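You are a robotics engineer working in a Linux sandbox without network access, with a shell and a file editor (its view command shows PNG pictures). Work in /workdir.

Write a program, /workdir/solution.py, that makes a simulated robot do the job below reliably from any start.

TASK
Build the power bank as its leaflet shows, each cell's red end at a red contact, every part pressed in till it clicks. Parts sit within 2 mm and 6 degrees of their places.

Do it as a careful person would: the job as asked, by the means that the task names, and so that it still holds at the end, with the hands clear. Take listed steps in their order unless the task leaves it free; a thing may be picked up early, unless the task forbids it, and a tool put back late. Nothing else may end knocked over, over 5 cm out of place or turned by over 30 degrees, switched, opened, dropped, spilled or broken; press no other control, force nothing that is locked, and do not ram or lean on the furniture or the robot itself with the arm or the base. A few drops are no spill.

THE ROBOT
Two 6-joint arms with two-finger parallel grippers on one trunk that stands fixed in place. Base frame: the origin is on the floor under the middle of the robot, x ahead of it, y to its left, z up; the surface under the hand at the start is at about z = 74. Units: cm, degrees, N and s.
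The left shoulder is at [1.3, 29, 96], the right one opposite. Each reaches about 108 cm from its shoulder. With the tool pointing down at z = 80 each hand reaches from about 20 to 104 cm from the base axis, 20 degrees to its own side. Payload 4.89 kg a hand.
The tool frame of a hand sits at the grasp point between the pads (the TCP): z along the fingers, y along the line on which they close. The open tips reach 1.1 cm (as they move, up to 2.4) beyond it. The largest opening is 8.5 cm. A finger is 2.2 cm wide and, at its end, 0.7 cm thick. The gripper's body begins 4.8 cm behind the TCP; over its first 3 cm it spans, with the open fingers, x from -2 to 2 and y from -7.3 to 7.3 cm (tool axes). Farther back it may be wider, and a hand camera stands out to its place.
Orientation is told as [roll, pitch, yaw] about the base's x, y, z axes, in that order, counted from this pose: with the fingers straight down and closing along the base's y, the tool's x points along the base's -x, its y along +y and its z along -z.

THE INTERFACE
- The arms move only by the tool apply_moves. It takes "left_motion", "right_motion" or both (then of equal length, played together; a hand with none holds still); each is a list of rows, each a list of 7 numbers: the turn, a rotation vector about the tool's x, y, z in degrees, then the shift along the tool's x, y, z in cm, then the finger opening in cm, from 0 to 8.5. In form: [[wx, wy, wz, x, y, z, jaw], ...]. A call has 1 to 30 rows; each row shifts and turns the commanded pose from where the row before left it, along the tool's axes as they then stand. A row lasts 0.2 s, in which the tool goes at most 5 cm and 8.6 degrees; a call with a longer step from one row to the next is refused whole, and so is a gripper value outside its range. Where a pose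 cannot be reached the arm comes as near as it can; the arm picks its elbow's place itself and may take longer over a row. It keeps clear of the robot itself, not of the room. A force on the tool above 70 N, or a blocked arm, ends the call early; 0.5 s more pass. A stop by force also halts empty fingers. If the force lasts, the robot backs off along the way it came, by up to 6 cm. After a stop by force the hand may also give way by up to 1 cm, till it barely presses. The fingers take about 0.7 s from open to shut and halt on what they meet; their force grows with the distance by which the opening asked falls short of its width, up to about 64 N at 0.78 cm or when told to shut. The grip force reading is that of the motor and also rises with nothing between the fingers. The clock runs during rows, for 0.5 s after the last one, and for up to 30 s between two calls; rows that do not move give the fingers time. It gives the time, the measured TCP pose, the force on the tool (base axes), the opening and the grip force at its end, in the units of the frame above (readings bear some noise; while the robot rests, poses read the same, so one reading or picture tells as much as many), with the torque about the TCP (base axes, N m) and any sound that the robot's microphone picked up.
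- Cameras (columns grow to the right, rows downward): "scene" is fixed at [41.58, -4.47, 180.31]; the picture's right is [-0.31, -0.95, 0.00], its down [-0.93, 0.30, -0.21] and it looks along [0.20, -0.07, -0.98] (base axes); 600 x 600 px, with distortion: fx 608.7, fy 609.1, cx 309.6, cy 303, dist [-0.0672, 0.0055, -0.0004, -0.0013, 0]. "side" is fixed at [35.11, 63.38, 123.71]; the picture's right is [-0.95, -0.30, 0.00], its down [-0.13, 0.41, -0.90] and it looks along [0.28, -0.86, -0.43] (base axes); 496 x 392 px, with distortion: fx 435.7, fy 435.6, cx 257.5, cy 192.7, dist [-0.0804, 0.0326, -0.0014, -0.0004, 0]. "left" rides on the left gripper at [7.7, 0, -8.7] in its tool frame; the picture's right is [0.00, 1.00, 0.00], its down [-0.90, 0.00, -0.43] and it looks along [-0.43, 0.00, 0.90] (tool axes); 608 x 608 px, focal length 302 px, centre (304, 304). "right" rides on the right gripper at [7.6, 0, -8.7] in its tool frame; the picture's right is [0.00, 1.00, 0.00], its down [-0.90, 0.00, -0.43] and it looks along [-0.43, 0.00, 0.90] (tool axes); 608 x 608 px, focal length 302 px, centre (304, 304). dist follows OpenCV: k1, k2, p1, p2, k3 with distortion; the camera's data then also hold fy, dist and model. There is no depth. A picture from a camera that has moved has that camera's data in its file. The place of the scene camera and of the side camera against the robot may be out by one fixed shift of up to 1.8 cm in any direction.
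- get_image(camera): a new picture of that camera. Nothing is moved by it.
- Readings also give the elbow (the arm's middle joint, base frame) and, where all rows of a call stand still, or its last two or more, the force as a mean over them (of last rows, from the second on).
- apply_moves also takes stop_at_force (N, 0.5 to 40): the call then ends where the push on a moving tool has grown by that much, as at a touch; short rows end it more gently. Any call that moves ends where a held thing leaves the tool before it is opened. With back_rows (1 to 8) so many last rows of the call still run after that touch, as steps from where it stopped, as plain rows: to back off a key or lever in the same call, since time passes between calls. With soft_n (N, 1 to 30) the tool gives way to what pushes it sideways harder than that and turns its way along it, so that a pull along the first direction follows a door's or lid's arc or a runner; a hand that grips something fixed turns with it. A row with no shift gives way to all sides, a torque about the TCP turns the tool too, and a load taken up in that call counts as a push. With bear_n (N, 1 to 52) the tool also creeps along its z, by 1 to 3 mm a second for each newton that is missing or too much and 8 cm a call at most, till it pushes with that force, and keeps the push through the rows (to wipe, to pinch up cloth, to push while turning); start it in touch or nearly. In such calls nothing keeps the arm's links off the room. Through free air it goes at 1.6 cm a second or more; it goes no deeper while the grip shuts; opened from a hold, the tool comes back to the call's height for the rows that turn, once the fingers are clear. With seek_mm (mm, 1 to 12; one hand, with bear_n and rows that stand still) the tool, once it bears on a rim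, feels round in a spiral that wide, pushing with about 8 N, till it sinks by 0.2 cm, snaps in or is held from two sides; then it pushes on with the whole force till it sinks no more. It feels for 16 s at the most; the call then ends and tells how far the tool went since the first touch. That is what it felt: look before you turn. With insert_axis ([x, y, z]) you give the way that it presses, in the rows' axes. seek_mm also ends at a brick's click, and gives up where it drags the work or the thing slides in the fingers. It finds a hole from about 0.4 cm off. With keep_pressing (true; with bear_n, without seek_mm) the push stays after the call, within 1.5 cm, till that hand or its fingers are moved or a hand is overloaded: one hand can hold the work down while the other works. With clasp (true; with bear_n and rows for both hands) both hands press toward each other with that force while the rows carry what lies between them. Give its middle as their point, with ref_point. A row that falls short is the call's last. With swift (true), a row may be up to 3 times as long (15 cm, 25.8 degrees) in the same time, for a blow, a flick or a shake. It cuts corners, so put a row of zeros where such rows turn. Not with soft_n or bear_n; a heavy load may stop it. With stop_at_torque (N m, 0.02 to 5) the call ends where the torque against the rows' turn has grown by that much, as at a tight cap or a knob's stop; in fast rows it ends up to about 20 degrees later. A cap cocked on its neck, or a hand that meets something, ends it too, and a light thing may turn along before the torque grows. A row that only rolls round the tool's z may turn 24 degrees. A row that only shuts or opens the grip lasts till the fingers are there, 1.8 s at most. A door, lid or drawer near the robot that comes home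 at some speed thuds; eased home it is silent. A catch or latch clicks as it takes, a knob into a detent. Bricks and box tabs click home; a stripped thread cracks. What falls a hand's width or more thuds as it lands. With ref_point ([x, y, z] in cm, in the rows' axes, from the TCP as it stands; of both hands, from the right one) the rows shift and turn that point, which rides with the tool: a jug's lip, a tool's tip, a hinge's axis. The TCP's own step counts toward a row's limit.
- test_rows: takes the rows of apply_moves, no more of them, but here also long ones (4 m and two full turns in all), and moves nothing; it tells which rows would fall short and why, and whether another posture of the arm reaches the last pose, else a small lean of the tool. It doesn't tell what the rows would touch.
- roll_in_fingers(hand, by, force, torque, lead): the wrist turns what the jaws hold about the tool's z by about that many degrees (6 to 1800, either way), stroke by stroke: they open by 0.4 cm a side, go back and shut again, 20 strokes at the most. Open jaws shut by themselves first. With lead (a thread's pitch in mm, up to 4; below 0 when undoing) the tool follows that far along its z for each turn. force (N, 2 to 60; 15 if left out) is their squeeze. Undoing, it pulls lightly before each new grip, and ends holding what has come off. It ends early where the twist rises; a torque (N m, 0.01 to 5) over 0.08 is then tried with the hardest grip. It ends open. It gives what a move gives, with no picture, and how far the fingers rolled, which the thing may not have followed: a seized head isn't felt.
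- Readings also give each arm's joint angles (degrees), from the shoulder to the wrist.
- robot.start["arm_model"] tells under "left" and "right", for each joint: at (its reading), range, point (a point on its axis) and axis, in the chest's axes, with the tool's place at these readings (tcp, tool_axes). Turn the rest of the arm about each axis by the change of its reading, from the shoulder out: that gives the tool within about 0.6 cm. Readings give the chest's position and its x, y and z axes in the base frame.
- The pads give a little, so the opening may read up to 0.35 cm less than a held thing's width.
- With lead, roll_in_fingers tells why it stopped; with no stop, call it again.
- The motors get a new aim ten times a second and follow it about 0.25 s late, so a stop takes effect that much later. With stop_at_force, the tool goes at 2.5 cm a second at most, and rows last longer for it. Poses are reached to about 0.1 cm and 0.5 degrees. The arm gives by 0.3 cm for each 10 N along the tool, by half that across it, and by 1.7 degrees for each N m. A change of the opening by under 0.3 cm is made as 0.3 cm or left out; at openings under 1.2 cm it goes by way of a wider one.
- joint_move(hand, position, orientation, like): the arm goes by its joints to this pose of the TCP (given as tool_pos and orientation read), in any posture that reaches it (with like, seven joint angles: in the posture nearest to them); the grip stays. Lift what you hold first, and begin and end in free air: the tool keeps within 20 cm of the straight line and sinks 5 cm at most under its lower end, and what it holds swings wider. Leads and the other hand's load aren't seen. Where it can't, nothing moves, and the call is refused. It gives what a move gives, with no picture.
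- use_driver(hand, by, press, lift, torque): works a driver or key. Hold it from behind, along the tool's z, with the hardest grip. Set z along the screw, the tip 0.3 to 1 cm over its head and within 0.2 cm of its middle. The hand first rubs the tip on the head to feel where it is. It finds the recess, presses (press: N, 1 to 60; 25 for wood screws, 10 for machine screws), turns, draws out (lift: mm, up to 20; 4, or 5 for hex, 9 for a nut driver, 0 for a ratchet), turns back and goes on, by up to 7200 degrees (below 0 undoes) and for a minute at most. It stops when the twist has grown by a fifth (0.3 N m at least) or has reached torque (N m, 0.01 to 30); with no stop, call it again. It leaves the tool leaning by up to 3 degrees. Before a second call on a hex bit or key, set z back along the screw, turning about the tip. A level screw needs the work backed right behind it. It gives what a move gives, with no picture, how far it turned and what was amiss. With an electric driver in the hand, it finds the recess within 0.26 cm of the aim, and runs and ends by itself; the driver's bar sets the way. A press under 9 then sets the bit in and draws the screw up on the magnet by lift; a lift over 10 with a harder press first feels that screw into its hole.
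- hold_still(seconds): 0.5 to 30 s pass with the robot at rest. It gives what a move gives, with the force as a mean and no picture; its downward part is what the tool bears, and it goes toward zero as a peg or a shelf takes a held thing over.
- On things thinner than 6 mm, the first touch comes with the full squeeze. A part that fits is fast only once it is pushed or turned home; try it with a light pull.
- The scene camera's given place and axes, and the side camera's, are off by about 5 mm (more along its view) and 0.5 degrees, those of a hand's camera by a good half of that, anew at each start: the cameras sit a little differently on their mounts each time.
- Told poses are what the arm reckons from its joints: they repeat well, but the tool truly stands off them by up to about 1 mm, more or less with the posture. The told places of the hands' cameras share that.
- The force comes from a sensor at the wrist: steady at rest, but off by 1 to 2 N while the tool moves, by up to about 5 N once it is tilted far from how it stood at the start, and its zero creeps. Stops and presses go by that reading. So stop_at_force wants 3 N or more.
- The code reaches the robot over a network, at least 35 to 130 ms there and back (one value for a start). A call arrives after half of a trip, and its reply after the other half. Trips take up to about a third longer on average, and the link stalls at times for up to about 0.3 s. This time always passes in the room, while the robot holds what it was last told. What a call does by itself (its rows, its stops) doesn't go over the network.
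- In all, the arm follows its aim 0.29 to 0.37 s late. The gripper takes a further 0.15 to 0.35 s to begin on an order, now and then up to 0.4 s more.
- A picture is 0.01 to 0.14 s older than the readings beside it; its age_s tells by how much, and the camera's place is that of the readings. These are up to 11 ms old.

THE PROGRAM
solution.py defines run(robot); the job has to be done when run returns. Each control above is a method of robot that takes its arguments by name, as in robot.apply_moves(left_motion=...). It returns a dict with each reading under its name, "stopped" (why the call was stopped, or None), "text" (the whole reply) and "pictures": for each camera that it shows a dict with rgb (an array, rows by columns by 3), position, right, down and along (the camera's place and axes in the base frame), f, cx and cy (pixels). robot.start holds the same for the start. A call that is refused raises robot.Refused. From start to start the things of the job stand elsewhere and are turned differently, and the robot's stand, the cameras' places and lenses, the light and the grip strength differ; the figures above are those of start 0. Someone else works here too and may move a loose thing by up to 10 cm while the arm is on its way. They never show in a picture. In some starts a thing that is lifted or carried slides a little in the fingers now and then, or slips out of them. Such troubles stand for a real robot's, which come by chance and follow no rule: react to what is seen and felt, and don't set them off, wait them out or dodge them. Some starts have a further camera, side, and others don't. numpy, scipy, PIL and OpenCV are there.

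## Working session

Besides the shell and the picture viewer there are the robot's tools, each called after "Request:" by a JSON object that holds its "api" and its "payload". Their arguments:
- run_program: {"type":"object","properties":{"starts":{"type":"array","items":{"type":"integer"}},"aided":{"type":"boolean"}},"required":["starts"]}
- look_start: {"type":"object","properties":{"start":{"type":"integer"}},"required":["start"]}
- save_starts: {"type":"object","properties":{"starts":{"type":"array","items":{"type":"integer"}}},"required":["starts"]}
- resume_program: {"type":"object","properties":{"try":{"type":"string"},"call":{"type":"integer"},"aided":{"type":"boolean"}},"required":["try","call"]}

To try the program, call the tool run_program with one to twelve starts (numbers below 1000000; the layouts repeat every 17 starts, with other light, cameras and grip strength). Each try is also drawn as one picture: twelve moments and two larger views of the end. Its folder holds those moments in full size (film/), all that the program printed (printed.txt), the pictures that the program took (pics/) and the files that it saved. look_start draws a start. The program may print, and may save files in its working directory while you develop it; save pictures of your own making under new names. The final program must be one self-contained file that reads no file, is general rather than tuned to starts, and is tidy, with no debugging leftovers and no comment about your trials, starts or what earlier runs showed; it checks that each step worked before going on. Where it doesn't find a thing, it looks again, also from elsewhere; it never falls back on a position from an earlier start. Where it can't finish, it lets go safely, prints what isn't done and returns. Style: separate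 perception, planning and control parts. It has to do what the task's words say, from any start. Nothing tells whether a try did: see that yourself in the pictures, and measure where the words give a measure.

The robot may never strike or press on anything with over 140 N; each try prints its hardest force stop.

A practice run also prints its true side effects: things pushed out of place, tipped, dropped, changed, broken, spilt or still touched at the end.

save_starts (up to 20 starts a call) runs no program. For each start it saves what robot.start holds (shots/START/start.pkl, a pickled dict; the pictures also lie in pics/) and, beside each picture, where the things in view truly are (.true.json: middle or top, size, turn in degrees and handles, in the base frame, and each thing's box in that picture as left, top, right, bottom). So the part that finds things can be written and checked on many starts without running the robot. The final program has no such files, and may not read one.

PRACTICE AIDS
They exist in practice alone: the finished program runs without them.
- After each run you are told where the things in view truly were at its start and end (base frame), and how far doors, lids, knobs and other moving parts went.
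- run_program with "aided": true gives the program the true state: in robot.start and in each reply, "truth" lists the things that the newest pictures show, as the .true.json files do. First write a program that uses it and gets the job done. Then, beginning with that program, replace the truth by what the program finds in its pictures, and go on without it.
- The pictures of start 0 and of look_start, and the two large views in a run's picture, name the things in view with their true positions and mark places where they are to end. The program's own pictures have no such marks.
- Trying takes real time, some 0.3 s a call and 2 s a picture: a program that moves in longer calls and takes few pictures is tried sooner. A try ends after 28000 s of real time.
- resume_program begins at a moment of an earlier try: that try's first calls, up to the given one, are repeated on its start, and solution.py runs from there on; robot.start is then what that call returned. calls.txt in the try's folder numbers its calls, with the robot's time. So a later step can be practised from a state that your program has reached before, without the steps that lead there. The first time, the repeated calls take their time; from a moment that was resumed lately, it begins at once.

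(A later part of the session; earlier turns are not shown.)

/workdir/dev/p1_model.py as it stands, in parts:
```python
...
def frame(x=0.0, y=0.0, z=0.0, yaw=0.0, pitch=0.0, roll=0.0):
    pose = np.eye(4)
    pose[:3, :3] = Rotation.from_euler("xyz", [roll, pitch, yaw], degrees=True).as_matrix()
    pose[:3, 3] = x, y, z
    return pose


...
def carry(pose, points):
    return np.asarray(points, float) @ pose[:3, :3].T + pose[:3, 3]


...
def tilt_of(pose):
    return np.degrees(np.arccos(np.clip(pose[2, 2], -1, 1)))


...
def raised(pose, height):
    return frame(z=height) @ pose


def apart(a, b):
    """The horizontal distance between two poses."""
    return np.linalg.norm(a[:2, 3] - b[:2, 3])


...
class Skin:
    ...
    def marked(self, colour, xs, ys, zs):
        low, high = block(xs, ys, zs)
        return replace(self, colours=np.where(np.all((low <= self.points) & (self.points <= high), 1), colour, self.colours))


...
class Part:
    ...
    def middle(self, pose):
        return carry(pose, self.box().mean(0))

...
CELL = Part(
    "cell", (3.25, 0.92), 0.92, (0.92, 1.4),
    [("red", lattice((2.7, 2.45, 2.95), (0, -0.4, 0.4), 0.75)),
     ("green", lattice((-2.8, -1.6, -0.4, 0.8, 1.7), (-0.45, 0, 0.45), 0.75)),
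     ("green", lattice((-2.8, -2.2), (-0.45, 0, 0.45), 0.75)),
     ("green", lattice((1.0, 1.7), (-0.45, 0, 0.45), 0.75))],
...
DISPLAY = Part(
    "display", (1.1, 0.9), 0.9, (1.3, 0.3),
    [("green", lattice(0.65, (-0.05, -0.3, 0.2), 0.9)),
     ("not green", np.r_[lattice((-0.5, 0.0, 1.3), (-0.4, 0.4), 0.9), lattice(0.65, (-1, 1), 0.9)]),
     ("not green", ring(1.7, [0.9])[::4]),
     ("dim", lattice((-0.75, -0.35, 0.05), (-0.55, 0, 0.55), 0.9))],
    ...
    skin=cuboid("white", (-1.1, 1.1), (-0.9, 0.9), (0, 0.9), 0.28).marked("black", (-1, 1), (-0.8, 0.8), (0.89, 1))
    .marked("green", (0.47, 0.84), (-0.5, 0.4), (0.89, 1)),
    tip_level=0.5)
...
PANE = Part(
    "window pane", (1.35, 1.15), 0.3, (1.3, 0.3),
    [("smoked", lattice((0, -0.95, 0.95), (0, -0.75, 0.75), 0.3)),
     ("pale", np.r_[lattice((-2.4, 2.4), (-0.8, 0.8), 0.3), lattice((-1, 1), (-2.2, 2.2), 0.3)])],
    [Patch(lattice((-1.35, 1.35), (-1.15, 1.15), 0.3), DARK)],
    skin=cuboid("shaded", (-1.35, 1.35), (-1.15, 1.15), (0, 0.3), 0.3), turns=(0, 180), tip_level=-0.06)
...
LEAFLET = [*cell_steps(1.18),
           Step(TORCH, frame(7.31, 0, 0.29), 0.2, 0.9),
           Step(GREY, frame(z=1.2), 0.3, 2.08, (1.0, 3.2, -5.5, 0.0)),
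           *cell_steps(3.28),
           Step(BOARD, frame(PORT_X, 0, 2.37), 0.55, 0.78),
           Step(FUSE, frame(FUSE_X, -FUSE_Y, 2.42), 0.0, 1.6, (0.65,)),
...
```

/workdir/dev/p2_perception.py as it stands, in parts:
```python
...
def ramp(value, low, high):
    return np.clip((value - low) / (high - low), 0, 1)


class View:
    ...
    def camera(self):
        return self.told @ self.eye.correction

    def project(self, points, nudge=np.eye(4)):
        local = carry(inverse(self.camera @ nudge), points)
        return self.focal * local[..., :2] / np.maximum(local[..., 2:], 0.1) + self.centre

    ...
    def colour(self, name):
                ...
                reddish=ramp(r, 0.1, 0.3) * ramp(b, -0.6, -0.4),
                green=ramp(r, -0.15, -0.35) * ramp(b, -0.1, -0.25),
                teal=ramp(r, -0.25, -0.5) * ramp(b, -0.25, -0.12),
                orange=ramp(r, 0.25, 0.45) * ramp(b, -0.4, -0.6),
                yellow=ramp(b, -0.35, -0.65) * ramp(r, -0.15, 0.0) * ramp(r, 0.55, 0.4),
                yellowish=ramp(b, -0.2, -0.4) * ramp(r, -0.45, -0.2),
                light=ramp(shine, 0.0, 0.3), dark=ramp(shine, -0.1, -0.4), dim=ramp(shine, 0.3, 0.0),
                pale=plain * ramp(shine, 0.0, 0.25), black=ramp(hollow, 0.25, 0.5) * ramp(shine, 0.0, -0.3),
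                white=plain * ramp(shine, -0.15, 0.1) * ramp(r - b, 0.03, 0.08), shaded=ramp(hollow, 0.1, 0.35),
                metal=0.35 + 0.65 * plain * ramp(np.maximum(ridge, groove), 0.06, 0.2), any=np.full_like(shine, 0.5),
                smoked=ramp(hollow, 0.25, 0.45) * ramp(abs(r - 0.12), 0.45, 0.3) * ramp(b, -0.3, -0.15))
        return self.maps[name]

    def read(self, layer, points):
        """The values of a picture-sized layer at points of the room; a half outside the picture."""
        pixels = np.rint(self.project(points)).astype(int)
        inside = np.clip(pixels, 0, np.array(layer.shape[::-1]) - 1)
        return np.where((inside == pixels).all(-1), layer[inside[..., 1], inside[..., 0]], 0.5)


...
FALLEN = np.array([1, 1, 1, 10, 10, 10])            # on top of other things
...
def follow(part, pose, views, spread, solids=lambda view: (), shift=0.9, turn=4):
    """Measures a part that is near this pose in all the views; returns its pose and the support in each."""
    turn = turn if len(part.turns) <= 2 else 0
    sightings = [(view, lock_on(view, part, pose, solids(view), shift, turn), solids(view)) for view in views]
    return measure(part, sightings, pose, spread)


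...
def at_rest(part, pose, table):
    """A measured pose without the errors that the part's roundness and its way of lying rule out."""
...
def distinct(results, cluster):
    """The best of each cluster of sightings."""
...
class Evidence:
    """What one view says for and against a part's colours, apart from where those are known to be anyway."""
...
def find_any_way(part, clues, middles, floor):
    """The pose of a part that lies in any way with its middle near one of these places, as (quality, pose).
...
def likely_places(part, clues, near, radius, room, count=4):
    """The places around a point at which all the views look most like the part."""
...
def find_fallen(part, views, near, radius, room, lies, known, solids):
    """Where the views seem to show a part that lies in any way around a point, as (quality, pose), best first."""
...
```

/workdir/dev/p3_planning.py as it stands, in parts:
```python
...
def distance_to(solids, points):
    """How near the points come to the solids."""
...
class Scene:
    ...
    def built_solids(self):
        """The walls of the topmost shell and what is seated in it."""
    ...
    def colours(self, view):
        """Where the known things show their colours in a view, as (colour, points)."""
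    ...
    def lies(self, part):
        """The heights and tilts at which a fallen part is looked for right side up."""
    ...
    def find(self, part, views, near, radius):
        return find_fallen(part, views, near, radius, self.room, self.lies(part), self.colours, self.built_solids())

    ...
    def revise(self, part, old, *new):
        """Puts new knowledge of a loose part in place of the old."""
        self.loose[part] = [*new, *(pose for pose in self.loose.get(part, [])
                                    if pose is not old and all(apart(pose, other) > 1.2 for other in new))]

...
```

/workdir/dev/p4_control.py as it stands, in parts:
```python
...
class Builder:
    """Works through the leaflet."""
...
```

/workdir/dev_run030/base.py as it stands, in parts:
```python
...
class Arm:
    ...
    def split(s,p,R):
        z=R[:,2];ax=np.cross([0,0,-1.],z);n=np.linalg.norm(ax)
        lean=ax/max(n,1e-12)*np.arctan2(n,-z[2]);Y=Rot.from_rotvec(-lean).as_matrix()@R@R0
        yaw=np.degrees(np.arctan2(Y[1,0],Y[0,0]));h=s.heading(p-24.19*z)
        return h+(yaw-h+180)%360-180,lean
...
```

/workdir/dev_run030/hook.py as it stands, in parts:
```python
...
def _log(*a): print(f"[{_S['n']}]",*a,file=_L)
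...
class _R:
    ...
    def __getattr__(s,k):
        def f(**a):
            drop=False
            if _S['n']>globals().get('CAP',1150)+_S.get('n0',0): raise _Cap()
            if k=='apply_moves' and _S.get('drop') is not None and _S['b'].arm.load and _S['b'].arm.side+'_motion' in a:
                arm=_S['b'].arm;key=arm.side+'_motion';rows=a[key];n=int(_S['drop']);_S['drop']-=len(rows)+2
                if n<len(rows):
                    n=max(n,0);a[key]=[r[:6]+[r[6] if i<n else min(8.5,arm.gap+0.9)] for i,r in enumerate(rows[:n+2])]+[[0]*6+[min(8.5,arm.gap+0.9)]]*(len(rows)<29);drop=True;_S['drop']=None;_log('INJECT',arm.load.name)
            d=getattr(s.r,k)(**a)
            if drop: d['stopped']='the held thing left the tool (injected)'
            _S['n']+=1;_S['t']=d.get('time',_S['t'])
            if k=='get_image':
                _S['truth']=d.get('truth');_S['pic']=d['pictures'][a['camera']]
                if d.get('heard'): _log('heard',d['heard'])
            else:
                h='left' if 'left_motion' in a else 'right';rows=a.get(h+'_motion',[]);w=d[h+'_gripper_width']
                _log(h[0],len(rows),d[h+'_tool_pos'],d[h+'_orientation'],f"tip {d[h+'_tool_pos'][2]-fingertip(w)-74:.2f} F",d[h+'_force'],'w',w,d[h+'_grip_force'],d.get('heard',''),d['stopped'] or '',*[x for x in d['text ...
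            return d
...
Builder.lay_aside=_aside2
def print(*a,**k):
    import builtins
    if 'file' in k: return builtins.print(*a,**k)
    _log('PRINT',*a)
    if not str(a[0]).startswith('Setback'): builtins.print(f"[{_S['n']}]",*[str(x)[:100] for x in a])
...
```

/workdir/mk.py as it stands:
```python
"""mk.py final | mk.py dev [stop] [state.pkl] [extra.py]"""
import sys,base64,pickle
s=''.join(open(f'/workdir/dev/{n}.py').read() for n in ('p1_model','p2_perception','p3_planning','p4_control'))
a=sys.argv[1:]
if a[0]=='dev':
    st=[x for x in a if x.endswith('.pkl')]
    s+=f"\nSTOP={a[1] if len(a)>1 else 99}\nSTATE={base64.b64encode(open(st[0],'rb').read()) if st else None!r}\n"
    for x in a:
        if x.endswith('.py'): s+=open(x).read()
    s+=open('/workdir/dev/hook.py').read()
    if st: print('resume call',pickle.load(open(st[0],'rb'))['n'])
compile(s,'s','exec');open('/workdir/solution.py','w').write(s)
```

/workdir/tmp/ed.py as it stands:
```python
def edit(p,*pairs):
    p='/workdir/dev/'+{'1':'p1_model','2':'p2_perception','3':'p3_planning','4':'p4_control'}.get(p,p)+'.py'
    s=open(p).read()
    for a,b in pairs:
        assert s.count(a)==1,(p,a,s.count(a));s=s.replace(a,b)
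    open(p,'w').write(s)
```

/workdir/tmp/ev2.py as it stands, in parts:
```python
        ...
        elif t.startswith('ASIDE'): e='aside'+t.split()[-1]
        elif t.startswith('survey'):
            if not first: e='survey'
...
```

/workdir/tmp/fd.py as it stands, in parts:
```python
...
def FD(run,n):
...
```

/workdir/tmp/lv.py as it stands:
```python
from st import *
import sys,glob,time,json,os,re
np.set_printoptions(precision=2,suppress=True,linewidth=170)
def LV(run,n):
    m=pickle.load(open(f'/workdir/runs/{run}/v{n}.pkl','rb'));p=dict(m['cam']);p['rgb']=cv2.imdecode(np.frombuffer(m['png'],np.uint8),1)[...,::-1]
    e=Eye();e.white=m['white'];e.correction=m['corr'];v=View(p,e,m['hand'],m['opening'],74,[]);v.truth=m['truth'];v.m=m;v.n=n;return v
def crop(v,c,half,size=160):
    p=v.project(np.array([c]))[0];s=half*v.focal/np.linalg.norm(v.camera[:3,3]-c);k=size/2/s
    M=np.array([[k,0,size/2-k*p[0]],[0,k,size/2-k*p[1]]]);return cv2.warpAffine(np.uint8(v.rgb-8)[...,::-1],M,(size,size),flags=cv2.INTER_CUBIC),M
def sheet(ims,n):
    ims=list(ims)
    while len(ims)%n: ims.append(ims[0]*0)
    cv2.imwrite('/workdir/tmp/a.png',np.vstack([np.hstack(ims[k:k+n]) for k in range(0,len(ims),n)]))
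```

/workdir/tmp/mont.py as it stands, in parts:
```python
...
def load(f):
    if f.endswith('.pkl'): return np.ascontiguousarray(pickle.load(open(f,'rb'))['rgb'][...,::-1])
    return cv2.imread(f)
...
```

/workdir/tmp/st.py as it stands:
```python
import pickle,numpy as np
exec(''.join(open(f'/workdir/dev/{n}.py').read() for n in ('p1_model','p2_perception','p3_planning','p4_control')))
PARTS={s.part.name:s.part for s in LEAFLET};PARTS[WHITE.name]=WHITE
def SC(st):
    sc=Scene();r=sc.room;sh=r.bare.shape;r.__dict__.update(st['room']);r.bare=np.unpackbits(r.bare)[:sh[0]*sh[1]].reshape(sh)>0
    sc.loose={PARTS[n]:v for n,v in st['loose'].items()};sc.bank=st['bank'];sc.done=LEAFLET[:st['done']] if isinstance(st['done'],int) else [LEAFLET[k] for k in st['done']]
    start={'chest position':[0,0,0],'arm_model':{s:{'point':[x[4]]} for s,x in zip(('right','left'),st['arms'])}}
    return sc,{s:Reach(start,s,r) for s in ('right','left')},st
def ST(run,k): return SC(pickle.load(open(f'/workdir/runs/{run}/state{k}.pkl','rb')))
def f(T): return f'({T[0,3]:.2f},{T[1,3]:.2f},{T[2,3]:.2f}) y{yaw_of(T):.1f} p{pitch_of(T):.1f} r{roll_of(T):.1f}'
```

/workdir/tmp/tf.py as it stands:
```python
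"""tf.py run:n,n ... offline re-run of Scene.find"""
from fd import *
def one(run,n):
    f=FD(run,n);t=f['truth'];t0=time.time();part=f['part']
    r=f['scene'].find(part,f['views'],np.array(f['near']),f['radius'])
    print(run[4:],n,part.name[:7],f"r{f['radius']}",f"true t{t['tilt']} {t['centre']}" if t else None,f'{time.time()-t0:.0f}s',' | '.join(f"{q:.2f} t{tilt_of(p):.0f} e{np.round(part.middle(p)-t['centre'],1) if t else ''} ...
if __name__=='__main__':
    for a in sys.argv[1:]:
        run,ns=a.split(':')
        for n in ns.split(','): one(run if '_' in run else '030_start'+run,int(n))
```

View /workdir/tmp/a.png

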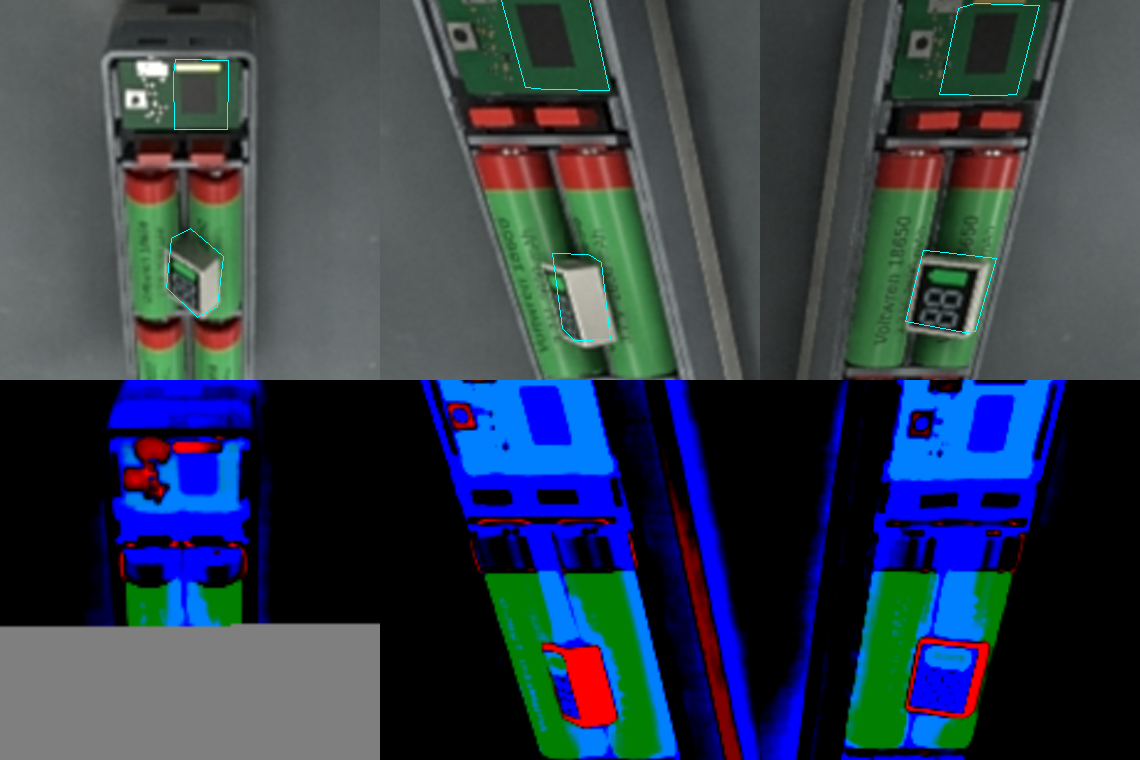

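```bash
cd /workdir/tmp && python3 - <<'E'
from ed import edit
edit('3',
("((13, 0), (-1, 9), (-1, -9))","((10, 0), (-1, 8), (-1, -8))"),
("    spread = (height + 9) / 15\n","    spread = max((height + 9) / 15, 1.35)\n"),
('''        return find_fallen(part, views, near, radius, self.room, self.lies(part), self.colours, self.built_solids())
''','''        """Where the views seem to show the stray part, as (quality, pose), best first; it can't lie inside others."""
        built = self.built_solids()
        results = [(quality * (0.3 if part.skin and distance_to(built, [part.middle(raised(pose, 0.2))]) == 0 else 1), pose)
                   for quality, pose in find_fallen(part, views, near, radius, self.room, self.lies(part), self.colours, built)]
        return distinct(results, 1.5)
'''))
edit('2',
('''as (quality, pose), best first."""
    def allowed(points):''','''as (quality, pose)."""
    def allowed(points):'''),
("    return distinct([(quality, at_rest(part, pose, room.table)) for quality, pose in results if quality > 0.1], 1.5)\n",
 "    return [(quality, at_rest(part, pose, room.table)) for quality, pose in results if quality > 0.1]\n"))
edit('4',
('''                scene.revise(part, None, pose)
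            raise''','''                scene.revise(part, None, pose)
            self.tried.append(pose)
            raise'''),
('''        for _, rough in scene.find(part, views, near, 12)[:4] if views else []:
''','''        found = [(quality * 0.7 ** sum(apart(old, rough) < 2 for old in self.tried), rough)
                 for quality, rough in (scene.find(part, views, near, 12) if views else [])]
        for _, rough in distinct(found, 1.5)[:4]:
'''),
("# poses of the hand at which it failed to get the part","# poses at which the hand failed to get the part"))
E
cat > t3.py <<'E'
from fd import *
import st
G=st.__dict__
cases=[]
for d in sorted(glob.glob('/workdir/runs/030_*')+glob.glob('/workdir/runs/025_*')):
    cnt=Counter()
    for n in sorted(int(re.search(r'find(\d+)',x)[1]) for x in glob.glob(d+'/find*.pkl')):
        f=pickle.load(open(f'{d}/find{n}.pkl','rb'));k=len(f['state']['done'])
        if f['radius']==2 and PARTS[f['part']].skin and cnt[k]<3: cnt[k]+=1;cases.append((d[14:],n))
print(len(cases))
for run,n in cases:
    f=FD(run,n);t=f['truth'];sc=f['scene'];views=f['views'];part=f['part']
    if part in (CELL,PANE): continue
    clues=[Evidence(v,part,sc.colours(v),sc.built_solids()) for v in views]
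    place=likely_places(part,clues,np.array(f['near']),2,sc.room,1)[0]
    q,rough=find_any_way(part,clues,[place],73.95)
    e=lambda p:np.linalg.norm(part.middle(p)-t['centre'])
    out=f"{run[-2:]} {n} {part.name[:6]} true {t['tilt']} q{q:.2f} rough {tilt_of(rough):.0f} e{e(rough):.2f}"
    for sp in (FALLEN/3,FALLEN,FALLEN*3):
        pose,sup=follow(part,rough,views,sp,lambda v:sc.built_solids(),0.4)
        out+=f" | {tilt_of(pose):.0f} e{e(pose):.2f} s{min(sup):.2f}"
    print(out,flush=True)
E
python3 t3.py
```

```text
62
20 421 contro true 0 q0.49 rough 33 e1.04 | 31 e0.58 s0.13 | 15 e0.22 s0.28 | 2 e0.07 s0.67
26 205 torch  true 0 q0.92 rough 4 e0.15 | 1 e0.09 s0.91 | 0 e0.09 s0.91 | 0 e0.09 s0.91
26 470 fuse true 45 q0.69 rough 49 e0.10 | 47 e0.08 s0.79 | 44 e0.06 s0.88 | 43 e0.07 s0.89
26 503 fuse true 90 q0.86 rough 89 e0.10 | 91 e0.07 s0.80 | 92 e0.08 s0.81 | 93 e0.08 s0.81
26 532 fuse true 90 q0.69 rough 89 e0.18 | 88 e0.15 s0.70 | 86 e0.14 s0.70 | 86 e0.14 s0.70
26 1185 fuse true 50 q0.69 rough 55 e0.15 | 55 e0.11 s0.62 | 50 e0.07 s0.74 | 48 e0.07 s0.81
26 1215 fuse true 90 q0.76 rough 89 e0.10 | 89 e0.08 s0.81 | 90 e0.08 s0.79 | 90 e0.08 s0.78
26 1239 fuse true 90 q0.87 rough 86 e0.11 | 89 e0.08 s0.85 | 91 e0.10 s0.86 | 91 e0.10 s0.86
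26 1977 displa true 39 q0.54 rough 13 e6.43 | 12 e6.17 s0.06 | 14 e6.18 s0.11 | 20 e6.18 s0.12
26 1994 displa true 39 q0.54 rough 9 e6.31 | 9 e6.02 s0.19 | 11 e6.02 s0.20 | 18 e5.98 s0.23
26 2011 displa true 39 q0.54 rough 7 e6.40 | 6 e6.00 s0.12 | 6 e6.02 s0.09 | 23 e5.93 s0.18
27 491 fuse true 90 q0.83 rough 84 e0.11 | 83 e0.09 s0.72 | 82 e0.09 s0.73 | 83 e0.11 s0.76
27 592 displa true 0 q0.09 rough 11 e0.19 | 3 e0.09 s0.89 | 0 e0.09 s0.90 | 0 e0.09 s0.90
27 713 power  true 0 q0.67 rough 28 e0.15 | 28 e0.18 s0.69 | 18 e0.10 s0.81 | 7 e0.05 s0.82
27 742 power  true 90 q0.59 rough 95 e0.07 | 96 e0.12 s0.73 | 96 e0.12 s0.74 | 96 e0.13 s0.78
27 847 power  true 120 q0.59 rough 119 e0.05 | 119 e0.09 s0.80 | 118 e0.09 s0.79 | 118 e0.09 s0.79
28 401 contro true 0 q0.95 rough 2 e0.07 | 0 e0.11 s0.71 | 0 e0.11 s0.71 | 0 e0.11 s0.71
28 460 fuse true 34 q0.76 rough 42 e0.55 | 41 e0.50 s0.60 | 39 e0.50 s0.60 | 38 e0.50 s0.62
28 477 fuse true 34 q0.76 rough 44 e0.58 | 43 e0.53 s0.58 | 39 e0.53 s0.59 | 38 e0.53 s0.59
28 494 fuse true 34 q0.76 rough 47 e0.62 | 47 e0.59 s0.49 | 40 e0.51 s0.55 | 39 e0.51 s0.56
29 407 contro true 0 q0.96 rough 3 e0.05 | 0 e0.09 s0.76 | 0 e0.09 s0.76 | 0 e0.09 s0.76
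31 260 torch  true 166 q0.97 rough 167 e0.15 | 166 e0.37 s0.04 | 169 e0.39 s0.04 | 170 e0.56 s0.16
31 284 torch  true 0 q0.92 rough 2 e0.10 | 0 e0.05 s0.93 | 0 e0.04 s0.93 | 0 e0.04 s0.93
31 607 fuse true 90 q0.90 rough 85 e0.05 | 86 e0.11 s0.65 | 94 e0.03 s0.73 | 100 e0.05 s0.72
32 214 torch  true 0 q0.90 rough 4 e0.14 | 1 e0.08 s0.75 | 1 e0.08 s0.76 | 1 e0.08 s0.76
32 414 contro true 0 q0.97 rough 0 e0.12 | 1 e0.15 s0.65 | 1 e0.15 s0.65 | 1 e0.15 s0.65
32 498 fuse true 25 q0.60 rough 35 e0.38 | 36 e0.19 s0.44 | 42 e0.19 s0.42 | 46 e0.19 s0.38
32 515 fuse true 25 q0.59 rough 36 e0.40 | 36 e0.21 s0.42 | 43 e0.20 s0.39 | 46 e0.21 s0.23
32 546 fuse true 90 q0.81 rough 83 e0.13 | 83 e0.17 s0.68 | 81 e0.17 s0.68 | 65 e0.14 s0.66
32 724 power  true 90 q0.53 rough 92 e0.07 | 92 e0.09 s0.40 | 92 e0.09 s0.37 | 93 e0.08 s0.39
32 744 power  true 90 q0.53 rough 69 e0.06 | 68 e0.12 s0.50 | 72 e0.10 s0.49 | 90 e0.04 s0.55
32 764 power  true 90 q0.54 rough 97 e0.08 | 95 e0.02 s0.71 | 91 e0.02 s0.73 | 91 e0.02 s0.75
```

```bash
cd /workdir/tmp && python3 - <<'E'
from ed import edit
edit('2',("views, FALLEN / 3, lambda view: solids, 0.4)","views, FALLEN, lambda view: solids, 0.4)"))
E
cat > t1.py <<'E'
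from tf import *
ims=[]
for run,n in (('030_start27',592),):
    f,r=one(run,n);sc=f['scene'];c=np.array(f['truth']['centre'])
    for v in f['views']:
        ims.append(crop(v,c,2.5,200)[0])
    for v in f['views']:
        _,M=crop(v,c,2.5,200);e=Evidence(v,DISPLAY,sc.colours(v),sc.built_solids())
        ims.append(cv2.warpAffine(np.uint8(127+127*e.layers.transpose(1,2,0)),M,(200,200)))
# the display in its tray at all starts, side faces
P=lambda v,p:(lambda x:(round(float(np.log(x.mean())),2),round(float(np.log(x[0]/x[1])),2),round(float(np.log(x[2]/x[1])),2)))(cv2.GaussianBlur(v.image,(0,0),0.8)[tuple(np.rint(v.project(p[None])[0][::-1]).astype(int))])
p=r[0][1]
for v in f['views']:
    print([P(v,carry(p,q)) for q in ((1.1,0,.45),(-1.1,0,.45),(0,.9,.45),(0,-.9,.45)) if (v.camera[:3,3]-carry(p,q))@(p[:3,:3]@(np.array(q)*[1,1,0]))>3])
sheet(ims,6)
E
python3 t1.py
```

```text
start27 592 display r2 true t0 [54.5, -11.7, 74.5] 3s 1.91 t0 e[-0.1 -0.  -0. ]
[(-0.04, 0.06, -0.05)]
[(-0.16, 0.04, -0.07)]
[(0.13, 0.05, -0.05)]
```

View /workdir/tmp/a.png

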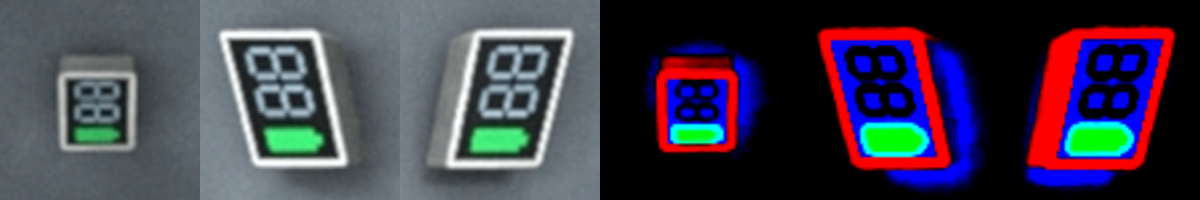

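```bash
cd /workdir/tmp && python3 - <<'E'
from ed import edit
edit('2',("white=plain * ramp(shine, -0.15, 0.1) *","white=plain * ramp(shine, -0.3, -0.05) *"))
edit('1',('''    .marked("green", (0.47, 0.84), (-0.5, 0.4), (0.89, 1)),''','''    .marked("green", (0.47, 0.84), (-0.5, 0.4), (0.89, 1)).marked("any", (-0.8, 0.3), (-0.55, 0.55), (0.89, 1)),'''))
edit('hook',('''def print(*a,**k):''','''_slide=Builder.slide
def _slide2(b,part,pose,relief,shifts):
    n=_S['n'];r=_slide(b,part,pose,relief,shifts);_log('   SLIDE',len(shifts),r,np.round((b.scene.stray-pose)[:2,3],1) if r else '');return r
Builder.slide=_slide2
_retrieve=Builder.retrieve
def _retrieve2(b,part,seat):
    if _S.get('force') and not b.tried: b.tried=[frame(),frame()]
    _S['force']=0;return _retrieve(b,part,seat)
Builder.retrieve=_retrieve2
def print(*a,**k):'''),
("drop=True;_S['drop']=None;","drop=True;_S['drop']=None;_S['force']=np.random.default_rng(_S['n']).random()<globals().get('FORCE',0);"))
s=open('ev2.py').read()
s=s.replace("        elif t.startswith('survey'):","        elif t.startswith('SLIDE'): e=('topple' if t.split()[1]=='2' else 'slide')+(','.join(t.split('True')[1].split()) if 'True' in t else '-')\n        elif t.startswith('survey'):")
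open('ev2.py','w').write(s)
E
cat > ../dev/i2.py <<'E'

CAP=2600
FORCE=0.25
def INJECT(k):
    if not isinstance(k,int): return 0
    r=np.random.default_rng(int(abs(_S['b'].scene.bank[0,3])*1e5)+k).random()
    return 0 if LEAFLET[k].part is CELL else 1+int(r<0.3 and k>10)
E
python3 tf.py 26:1971 27:592 26:205 31:260; cd ..; python3 mk.py dev 99 dev/i2.py
```

```text
start26 1971 display r12 true t39 [45.8, -18.0, 78.3] 8s 0.32 t6 e[ 0.5 -6.5 -0.2]
start27 592 display r2 true t0 [54.5, -11.7, 74.5] 3s 1.91 t0 e[-0.1 -0.  -0. ]
start26 205 torch m r2 true t0 [53.4, -17.1, 74.4] 3s 1.92 t0 e[-0.1  0.   0.1] | 0.52 t100 e[-2.8  0.3  0.7]
start31 260 torch m r2 true t166 [76.6, -8.7, 74.8] 2s 0.97 t167 e[-0.1 -0.  -0.1]
```

Request:
{"api": "run_program", "payload": {"starts": [33,34,35,36], "aided": true}}

```text
start 33: the program ran to its end; ended at 4275 s after 2601 calls; force stops 0; side effects: none; picture: runs/031_start33/film.png
truly, at the start (base frame, cm): white bottom shell middle [49.9, -23.0, 74.7], turned 163.0 degrees; grey middle shell middle [55.5, -40.6, 75.2], turned -86.0 degrees; torch module middle [70.0, -17.9, 75.7], turned -104.0 degrees; green control board middle [72.2, -23.6, 75.8], turned -90.0 degrees; charge display middle [75.6, -18.5, 75.7], turned -86.0 degrees; red blade fuse middle [74.4, -28.9, 75.4], turned -96.0 degrees; red blade fuse middle [68.9, -28.3, 75.4], turned -96.0 degrees; teal top cover middle [71.0, -52.1, 74.6], turned -9.0 degrees; smoked window pane middle [73.7, -35.4, 75.4], turned -103.0 degrees; orange power button middle [44.2, -44.8, 74.6], turned -22.0 degrees; green lithium cell middle [48.6, 14.1, 74.9], turned 16.0 degrees; green lithium cell middle [61.7, 6.7, 75.4], turned 90.0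 degrees; green lithium cell middle [65.9, 6.7, 75.4], turned -90.0 degrees; green lithium cell middle [79.8, 9.9, 74.9], turned -108.0 degrees; green lithium cell middle [57.5, -2.7, 75.4], turned 90.0 degrees; green lithium cell middle [61.7, -2.7, 75.4], turned -90.0 degrees
truly, at the end (base frame, cm): white bottom shell middle [45.3, -11.4, 74.7], turned -88.0 degrees; grey middle shell middle [45.3, -11.4, 76.4], turned -88.0 degrees; torch module middle [45.5, -18.7, 74.7], turned -88.0 degrees; green control board middle [45.5, -18.9, 76.9], turned -90.0 degrees; charge display middle [44.9, -18.9, 77.6], turned -88.0 degrees; teal top cover middle [45.3, -11.4, 78.0], turned -88.0 degrees; smoked window pane middle [44.9, -18.9, 78.6], turned -88.0 degrees; orange power button middle [54.8, -11.4, 74.6], turned -138.0 degrees; green lithium cell middle [44.0, -5.8, 75.2], turned -89.0 degrees; green lithium cell middle [46.4, -12.8, 77.3], turned -88.0 degrees; green lithium cell middle [46.2, -5.7, 75.2], turned -88.0 degrees; green lithium cell middle [46.2, -5.7, 77.3], turned -88.0 degrees; green lithium cell middle [44.2, -12.8, 75.2], turned -88.0 degrees; green lithium cell middle [46.4, -12.8, 75.1], turned -88.0 degrees; green lithium cell middle [44.2, -12.8, 77.3], turned -88.0 degrees; green lithium cell middle [44.0, -5.8, 77.3], turned -87.0 degrees
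[2601] dev cap

start 34: the program ran to its end; ended at 2704 s after 1480 calls; force stops 0; side effects: none; picture: runs/031_start34/film.png
truly, at the start (base frame, cm): white bottom shell middle [50.9, -24.0, 74.7], turned 169.0 degrees; grey middle shell middle [59.6, -43.4, 75.2], turned 94.0 degrees; torch module middle [76.2, -12.6, 75.7], turned -96.0 degrees; green control board middle [79.3, -17.9, 75.8], turned -82.0 degrees; charge display middle [81.8, -12.4, 75.7], turned -78.0 degrees; red blade fuse middle [82.3, -22.8, 75.4], turned -88.0 degrees; red blade fuse middle [76.7, -23.0, 75.4], turned -88.0 degrees; teal top cover middle [75.8, -47.6, 74.6], turned 69.0 degrees; smoked window pane middle [82.5, -29.4, 75.4], turned -95.0 degrees; orange power button middle [76.1, -4.4, 74.6], turned -1.0 degrees; green lithium cell middle [54.3, -2.1, 74.9], turned -118.0 degrees; green lithium cell middle [72.3, 16.5, 75.4], turned 84.0 degrees; green lithium cell middle [76.5, 16.1, 75.4], turned -96.0 degrees; green lithium cell middle [80.7, 15.7, 75.4], turned -96.0 degrees; green lithium cell middle [60.1, -8.5, 74.9], turned -105.0 degrees; green lithium cell middle [71.3, 7.2, 75.4], turned -96.0 degrees
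truly, at the end (base frame, cm): white bottom shell middle [40.8, -9.8, 74.7], turned -89.0 degrees; grey middle shell middle [40.8, -9.8, 76.4], turned -89.0 degrees; torch module middle [40.9, -17.1, 74.7], turned -89.0 degrees; green control board middle [52.6, -9.8, 74.4], turned 135.0 degrees; charge display middle [81.8, -12.4, 75.7], turned -78.0 degrees; red blade fuse middle [82.3, -22.8, 75.4], turned -88.0 degrees; red blade fuse middle [76.7, -23.0, 75.4], turned -88.0 degrees; teal top cover middle [75.8, -47.6, 74.6], turned 69.0 degrees; smoked window pane middle [82.5, -29.4, 75.4], turned -95.0 degrees; orange power button middle [76.1, -4.4, 74.6], turned -1.0 degrees; green lithium cell middle [39.7, -11.2, 75.2], turned -89.0 degrees; green lithium cell middle [41.9, -11.2, 77.3], turned -89.0 degrees; green lithium cell middle [39.6, -4.1, 77.3], turned -90.0 degrees; green lithium cell middle [41.9, -4.1, 77.3], turned -89.0 degrees; green lithium cell middle [41.9, -11.2, 75.2], turned -89.0 degrees; green lithium cell middle [39.6, -4.1, 75.2], turned -89.0 degrees
[1479] Giving up: too many setbacks
[1480] Not fitted: control board, fuse, fuse, display, top cover, window pane, power button

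start 35: the program ran to its end; ended at 1069 s after 743 calls; force stops 0; side effects: none; picture: runs/031_start35/film.png
truly, at the start (base frame, cm): white bottom shell middle [65.4, -24.6, 74.7], turned -96.0 degrees; grey middle shell middle [47.6, -29.1, 75.2], turned -20.0 degrees; torch module middle [74.6, -8.3, 75.7], turned -98.0 degrees; green control board middle [77.4, -13.7, 75.8], turned -84.0 degrees; charge display middle [80.2, -8.3, 75.7], turned -80.0 degrees; red blade fuse middle [80.2, -18.7, 75.4], turned -90.0 degrees; red blade fuse middle [74.6, -18.7, 75.4], turned -90.0 degrees; teal top cover middle [75.4, -45.3, 74.6], turned -105.0 degrees; smoked window pane middle [80.1, -25.3, 75.4], turned -97.0 degrees; orange power button middle [55.5, -9.4, 74.6], turned 68.0 degrees; green lithium cell middle [43.9, 10.4, 74.9], turned 18.0 degrees; green lithium cell middle [67.0, 21.7, 74.9], turned -41.0 degrees; green lithium cell middle [70.9, 11.7, 75.4], turned -90.0 degrees; green lithium cell middle [75.1, 11.7, 75.4], turned -90.0 degrees; green lithium cell middle [54.3, 9.5, 74.9], turned -15.0 degrees; green lithium cell middle [66.7, 2.3, 75.4], turned -90.0 degrees
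truly, at the end (base frame, cm): white bottom shell middle [46.0, -8.3, 74.7], turned -87.0 degrees; grey middle shell middle [46.0, -8.3, 76.4], turned -87.0 degrees; torch module middle [46.4, -15.6, 74.7], turned -87.0 degrees; green control board middle [46.5, -15.7, 76.9], turned -87.0 degrees; charge display middle [80.2, -8.2, 75.7], turned -80.0 degrees; red blade fuse middle [80.2, -18.6, 75.4], turned -90.0 degrees; red blade fuse middle [45.0, -14.7, 77.3], turned -96.0 degrees; teal top cover middle [75.4, -45.3, 74.6], turned -105.0 degrees; smoked window pane middle [80.1, -25.2, 75.4], turned -97.0 degrees; orange power button middle [55.5, -9.4, 74.6], turned 68.0 degrees; green lithium cell middle [45.0, -9.7, 75.2], turned -86.0 degrees; green lithium cell middle [44.6, -2.6, 77.3], turned -86.0 degrees; green lithium cell middle [46.8, -2.5, 75.1], turned -87.0 degrees; green lithium cell middle [47.2, -9.6, 77.3], turned -86.0 degrees; green lithium cell middle [47.2, -9.6, 75.2], turned -86.0 degrees; green lithium cell middle [44.6, -2.6, 75.2], turned -87.0 degrees
[742] Giving up: too many setbacks
[743] Not fitted: fuse, fuse, display, top cover, window pane, power button

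start 36: the program ran to its end; ended at 653 s after 439 calls; force stops 0; side effects: none; picture: runs/031_start36/film.png
truly, at the start (base frame, cm): white bottom shell middle [58.7, -12.6, 74.7], turned 138.0 degrees; grey middle shell middle [50.9, -36.8, 75.2], turned -145.0 degrees; torch module middle [79.5, -7.3, 75.7], turned -98.0 degrees; green control board middle [82.3, -12.7, 75.8], turned -84.0 degrees; charge display middle [85.1, -7.3, 75.7], turned -80.0 degrees; red blade fuse middle [85.1, -17.7, 75.4], turned -90.0 degrees; teal top cover middle [75.2, -41.1, 74.6], turned 76.0 degrees; smoked window pane middle [85.1, -24.3, 75.4], turned -97.0 degrees; orange power button middle [72.6, -16.1, 74.6], turned 127.0 degrees; green lithium cell middle [50.3, 7.4, 74.9], turned -45.0 degrees; green lithium cell middle [71.7, 11.7, 75.4], turned 90.0 degrees; green lithium cell middle [72.6, 21.0, 74.9], turned 14.0 degrees; green lithium cell middle [80.1, 11.7, 75.4], turned -90.0 degrees; green lithium cell middle [57.7, -1.8, 74.9], turned -1.0 degrees; green lithium cell middle [71.7, 2.3, 75.4], turned -90.0 degrees; green lithium cell middle [75.9, 2.3, 75.4], turned 90.0 degrees
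truly, at the end (base frame, cm): white bottom shell middle [40.4, 1.3, 74.7], turned -50.0 degrees; grey middle shell middle [50.9, -36.8, 75.2], turned -145.0 degrees; torch module middle [79.5, -7.3, 75.7], turned -98.0 degrees; green control board middle [82.3, -12.7, 75.8], turned -84.0 degrees; charge display middle [85.1, -7.3, 75.7], turned -80.0 degrees; red blade fuse middle [85.1, -17.7, 75.4], turned -90.0 degrees; red blade fuse middle [79.5, -17.7, 75.4], turned -90.0 degrees; teal top cover middle [75.2, -41.1, 74.6], turned 76.0 degrees; smoked window pane middle [85.1, -24.3, 75.4], turned -97.0 degrees; orange power button middle [72.6, -16.1, 74.6], turned 127.0 degrees; green lithium cell middle [56.6, -10.3, 74.9], turned 45.0 degrees; green lithium cell middle [71.7, 11.7, 75.4], turned 90.0 degrees; green lithium cell middle [72.6, 21.0, 74.9], turned 14.0 degrees; green lithium cell middle [80.1, 11.7, 75.4], turned -90.0 degrees; green lithium cell middle [57.7, -1.8, 74.9], turned -1.0 degrees; green lithium cell middle [71.7, 2.3, 75.4], turned -90.0 degrees
[429] Giving up: too many setbacks
[439] Not fitted: cell, cell, cell, cell, torch module, grey middle shell, cell, cell, cell, cell, control
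```

```bash
cd /workdir && python3 tmp/ev2.py 031 0 9999 22 | cut -c1-1000
```

```text
== 031_start33
 4 torch module [176-260]: 184:INJ 203:F- 234:survey 
 5 grey middle shell [260-322]: 269:INJ 286:F1.9(38.3,-10.7,75.2)t0/0e0.1 
 8 cell [383-462]: 415:"cell does not lie ready in its seat" 432:F0.7(43.9,-4.8,77.8)t10/0e2.6 
 10 control board [491-574]: 498:INJ 517:F1.8(51.4,-19.3,74.6)t0/0e0.1 526:aside0 F1.8(55.,-11.9,74.6)t0/0e0.1 
 12 fuse [598-726]: 605:INJ 624:F0.9(52.4,-17.2,74.2)t78/90e0.0 637:slide[4.5,0.,] F0.9(52.3,-17.3,74.2)t81/90e0.1 657:aside0 F0.8(54.8,-11.9,74.1)t79/90e0.1 
 13 display [726-923]: 736:INJ 755:F0.2(45.,-18.3,77.7)t25/0e0.9 789:survey F0.4(44.3,-18.6,78.4)t7/0e0.8 810:"fingers did not close on display" F0.3(44.4,-18.6,78.4)t6/0e0.8 835:"fingers did not close on display" F0.3(44.8,-18.7,77.7)t0/0e0.1 852:slide- 860:aside0 F1.9(54.9,-12.,74.5)t0/0e0.1 891:slide[,3.2,-3.2] F1.9(54.9,-12.,74.5)t0/0e0.1 
 14 top cover [923-1027]: 936:INJ 955:F1.8(59.9,-24.8,74.8)t0/2e0.2 961:INJ F- 984:survey F1.8(46.2,-11.3,78.3)t13/11e0.1 
 15 window pane [1027-1089]: 1034:INJ 1053:F0.8(62.2,-28.9,74.2)t0/0e0.1 
 16 power button [1089--1]: 1098:INJ 1117:F0.7(47.,-18.9,78.8)t41/0e0.2 1127:aside40 F0.6(55.1,-12.2,74.7)t90/90e0.1 1155:aside65 F0.6(54.1,-11.6,74.7)t90/90e0.1 1181:aside0 F0.6(55.,-12.,74.6)t90/90e0.1 1209:aside65 F0.6(54.5,-11.5,74.7)t90/90e0.1 1235:aside0 F0.6(55.,-12.,74.6)t90/90e0.1 1263:aside65 F0.7(54.5,-11.5,74.6)t90/90e0.1 1292:aside0 F0.7(55.,-12.,74.6)t90/90e0.1 1321:aside65 F0.7(54.5,-11.5,74.7)t90/90e0.1 1345:aside0 F0.6(55.,-12.,74.6)t90/90e0.0 1373:aside65 F0.7(54.5,-11.4,74.7)t90/90e0.1 ...+92
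== 031_start34
 4 torch module [175-247]: 182:INJ 201:F1.9(50.3,-15.9,74.4)t0/0e0.1 213:slide[0.,4.5] F1.9(50.1,-15.7,74.4)t0/0e0.1 
 5 grey middle shell [247-304]: 255:INJ 274:F1.8(56.8,-38.6,75.2)t0/0e0.1 
 10 control board [425--1]: 433:INJ 446:F- 456:survey F- F0.4(71.9,-19.2,76.2)t82/87e0.6 478:aside60 479:SLIP F- 501:survey F- F0.3(68.5,-12.3,75.1)t153/174e0.7 523:aside60 524:SLIP F0.3(68.7,-11.7,74.7)t175/174e0.5 550:aside65 F0.4(52.6,-9.6,74.7)t174/174e0.3 578:aside65 F0.4(52.4,-9.8,74.6)t174/174e0.4 605:aside65 F0.4(53.,-10.1,74.8)t176/174e0.4 633:aside65 F0.4(52.7,-9.7,74.8)t177/174e0.4 ...+138
== 031_start35
 1 cell [90-142]: 98:SLIP 116:F0.8(53.7,6.6,74.9)t0/11e0.1 
 3 cell [170-220]: 177:SLIP 195:F0.8(70.9,11.7,75.4)t0/6e0.0 
 4 torch module [220-272]: 227:INJ 247:F1.9(72.9,-7.8,75.3)t26/26e0.0 
 5 grey middle shell [272-354]: 279:INJ 298:F1.8(47.6,-29.1,75.2)t0/0e0.0 312:slide[-1.7,-4.2] F1.8(47.4,-30.3,75.2)t0/0e0.1 
 11 fuse [504--1]: 514:INJ 533:F0.7(45.2,-13.6,77.6)t91/90e0.1 540:"fingers did not close on fuse" 545:SLIP F0.7(44.8,-13.4,77.6)t91/90e0.0 560:"something is in way of fingers at fuse" F0.8(44.8,-13.5,77.6)t91/90e0.1 577:slide- 585:"fingers did not close on fuse" 590:SLIP F0.8(44.2,-13.7,77.3)t79/90e0.1 602:slide- 602:slide- 602:"fingers can't get at fuse" F0.8(44.3,-13.7,77.4)t94/90e0.1 619:slide- 627:SLIP F0.9(44.5,-14.5,77.3)t88/90e0.0 644:slide- 644:slide- 644:"fingers can't get at fuse" F0.9(44.5,-14.5,77.2)t88/90e0.1 ...+20
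== 031_start36
 lay_out_shell  [0-39]: 26:F1.8(53.5,-7.8,74.9)t0/0e0.2 
 0 cell [76-429]: 114:"cell does not lie ready in its seat" 131:F0.7(39.9,-3.4,75.7)t8/8e0.0 142:"bank comes up with cell" F0.7(39.8,-3.4,75.7)t8/8e0.1 170:"bank comes up with cell" F0.7(39.8,-3.4,75.8)t9/8e0.0 199:slide[4.5,0.,] F0.7(39.9,-3.4,75.8)t8/28e0.1 222:"bank comes up with cell" F0.7(39.9,-3.4,75.7)t9/27e0.1 250:"bank comes up with cell" F0.7(39.8,-3.3,75.8)t9/26e0.1 279:slide[4.5,0.,] F0.7(39.8,-3.3,75.7)t8/44e0.1 302:"bank comes up with cell" F0.7(39.8,-3.3,75.8)t9/43e0.1 339:"bank is not to be seen" 356:"bank is not to be seen" 373:"bank is not to be seen" 390:"bank is not to be seen" 407:"bank is not to be seen" 424:"bank is not to be seen" ...+1
 <lambda>  [429--1]: 429:aside0 439:"Not fitted: cell, cell, cell, cell, torch module, gr" 
```

```bash
cd /workdir; cat tmp/ctx.sh; bash tmp/ctx.sh 031_start34 202 213 170; echo; bash tmp/ctx.sh 031_start35 299 312 170
```

```text
#!/bin/bash
# ctx.sh run from to
awk -v a=$2 -v b=$3 '{n=substr($1,2)+0; if(n>=a&&n<=b) print}' /workdir/runs/$1/log.txt | sed -e 's/, /,/g' -e 's/  */ /g' | cut -c1-${4:-170}
[202] l 7 [50.32,-15.77,80.24] [0.2,0.0,-90.0] tip 3.91 F [-0.3,-0.3,-0.3] w 0.0 38.4 
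[203] l 3 [50.3,-15.78,80.24] [0.2,0.0,-90.0] tip 3.91 F [-0.4,-0.6,-0.2] w 0.0 38.4 
[204] l 2 [50.31,-15.82,77.87] [0.2,0.0,-90.0] tip 1.54 F [0.7,-0.5,-0.2] w 0.0 38.9 
[205] l 1 [50.28,-15.82,77.78] [0.2,0.0,-90.0] tip 1.45 F [0.4,-0.2,0.4] w 0.0 38.9 
[206] l 1 [50.28,-15.82,77.58] [0.2,0.0,-90.0] tip 1.25 F [-0.5,-0.4,0.7] w 0.0 38.1 
[207] l 1 [50.29,-15.83,77.49] [0.2,0.0,-90.0] tip 1.16 F [-0.8,-0.1,0.5] w 0.0 38.3 
[208] l 1 [50.28,-15.83,77.39] [0.2,0.0,-90.0] tip 1.06 F [-0.1,-0.5,0.2] w 0.0 38.3 
[209] l 1 [50.27,-15.82,77.3] [0.2,0.0,-90.0] tip 0.97 F [-0.3,-0.8,-0.2] w 0.0 38.7 
[210] l 1 [50.27,-15.82,77.26] [0.2,0.0,-90.0] tip 0.93 F [-0.2,0.4,2.6] w 0.0 37.9 
[211] l 1 [50.27,-15.82,77.25] [0.2,0.0,-90.0] tip 0.92 F [-0.9,0.7,4.5] w 0.0 37.9 
[212] l 11 [50.23,-11.34,77.06] [0.2,0.0,-90.0] tip 0.73 F [0.2,-1.3,0.1] w 0.0 38.8 
[213] l 2 [50.26,-11.36,80.0] [0.2,0.0,-90.0] tip 3.67 F [-0.4,-0.3,-0.9] w 0.0 38.3 
[213] SLIDE 32 True [0. 4.5]

[299] r 6 [47.54,-29.13,81.72] [-0.3,0.1,-27.5] tip 5.39 F [0.6,0.1,0.6] w 0.0 37.2 
[300] r 3 [47.55,-29.14,81.73] [-0.3,0.1,-27.5] tip 5.40 F [0.6,0.4,0.5] w 0.0 36.9 
[301] r 2 [47.57,-29.14,79.31] [-0.2,0.1,-27.5] tip 2.98 F [0.0,0.6,-0.1] w 0.0 36.6 
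[302] r 1 [47.59,-29.16,79.22] [-0.3,0.1,-27.5] tip 2.89 F [0.2,0.5,-0.3] w 0.0 36.7 
[303] r 1 [47.57,-29.15,79.11] [-0.3,0.1,-27.5] tip 2.78 F [0.1,1.0,-0.4] w 0.0 37.4 
[304] r 1 [47.57,-29.13,78.94] [-0.3,0.1,-27.5] tip 2.61 F [0.5,0.8,0.0] w 0.0 37.5 
[305] r 1 [47.58,-29.16,78.83] [-0.3,0.1,-27.5] tip 2.50 F [0.5,0.8,-0.3] w 0.0 37.0 
[306] r 1 [47.57,-29.15,78.75] [-0.3,0.1,-27.5] tip 2.42 F [0.7,0.4,-0.8] w 0.0 37.5 
[307] r 1 [47.57,-29.15,78.63] [-0.3,0.1,-27.5] tip 2.30 F [0.3,0.5,-0.4] w 0.0 37.6 
[308] r 1 [47.57,-29.15,78.45] [-0.3,0.1,-27.5] tip 2.12 F [0.2,0.3,-0.7] w 0.0 36.9 
[309] r 1 [47.56,-29.15,78.43] [-0.2,0.0,-27.5] tip 2.10 F [0.2,0.7,1.9] w 0.0 36.0 
[310] r 1 [47.56,-29.15,78.42] [-0.3,0.0,-27.5] tip 2.09 F [-1.1,-0.2,5.0] w 0.0 35.6 
[311] r 10 [45.81,-33.3,78.21] [-0.1,0.0,-27.5] tip 1.88 F [0.6,1.2,-0.2] w 0.0 37.1 
[312] r 2 [45.79,-33.31,81.24] [-0.2,0.0,-27.4] tip 4.91 F [0.1,0.5,-1.2] w 0.0 36.8 
[312] SLIDE 32 True [-1.7 -4.2]
```

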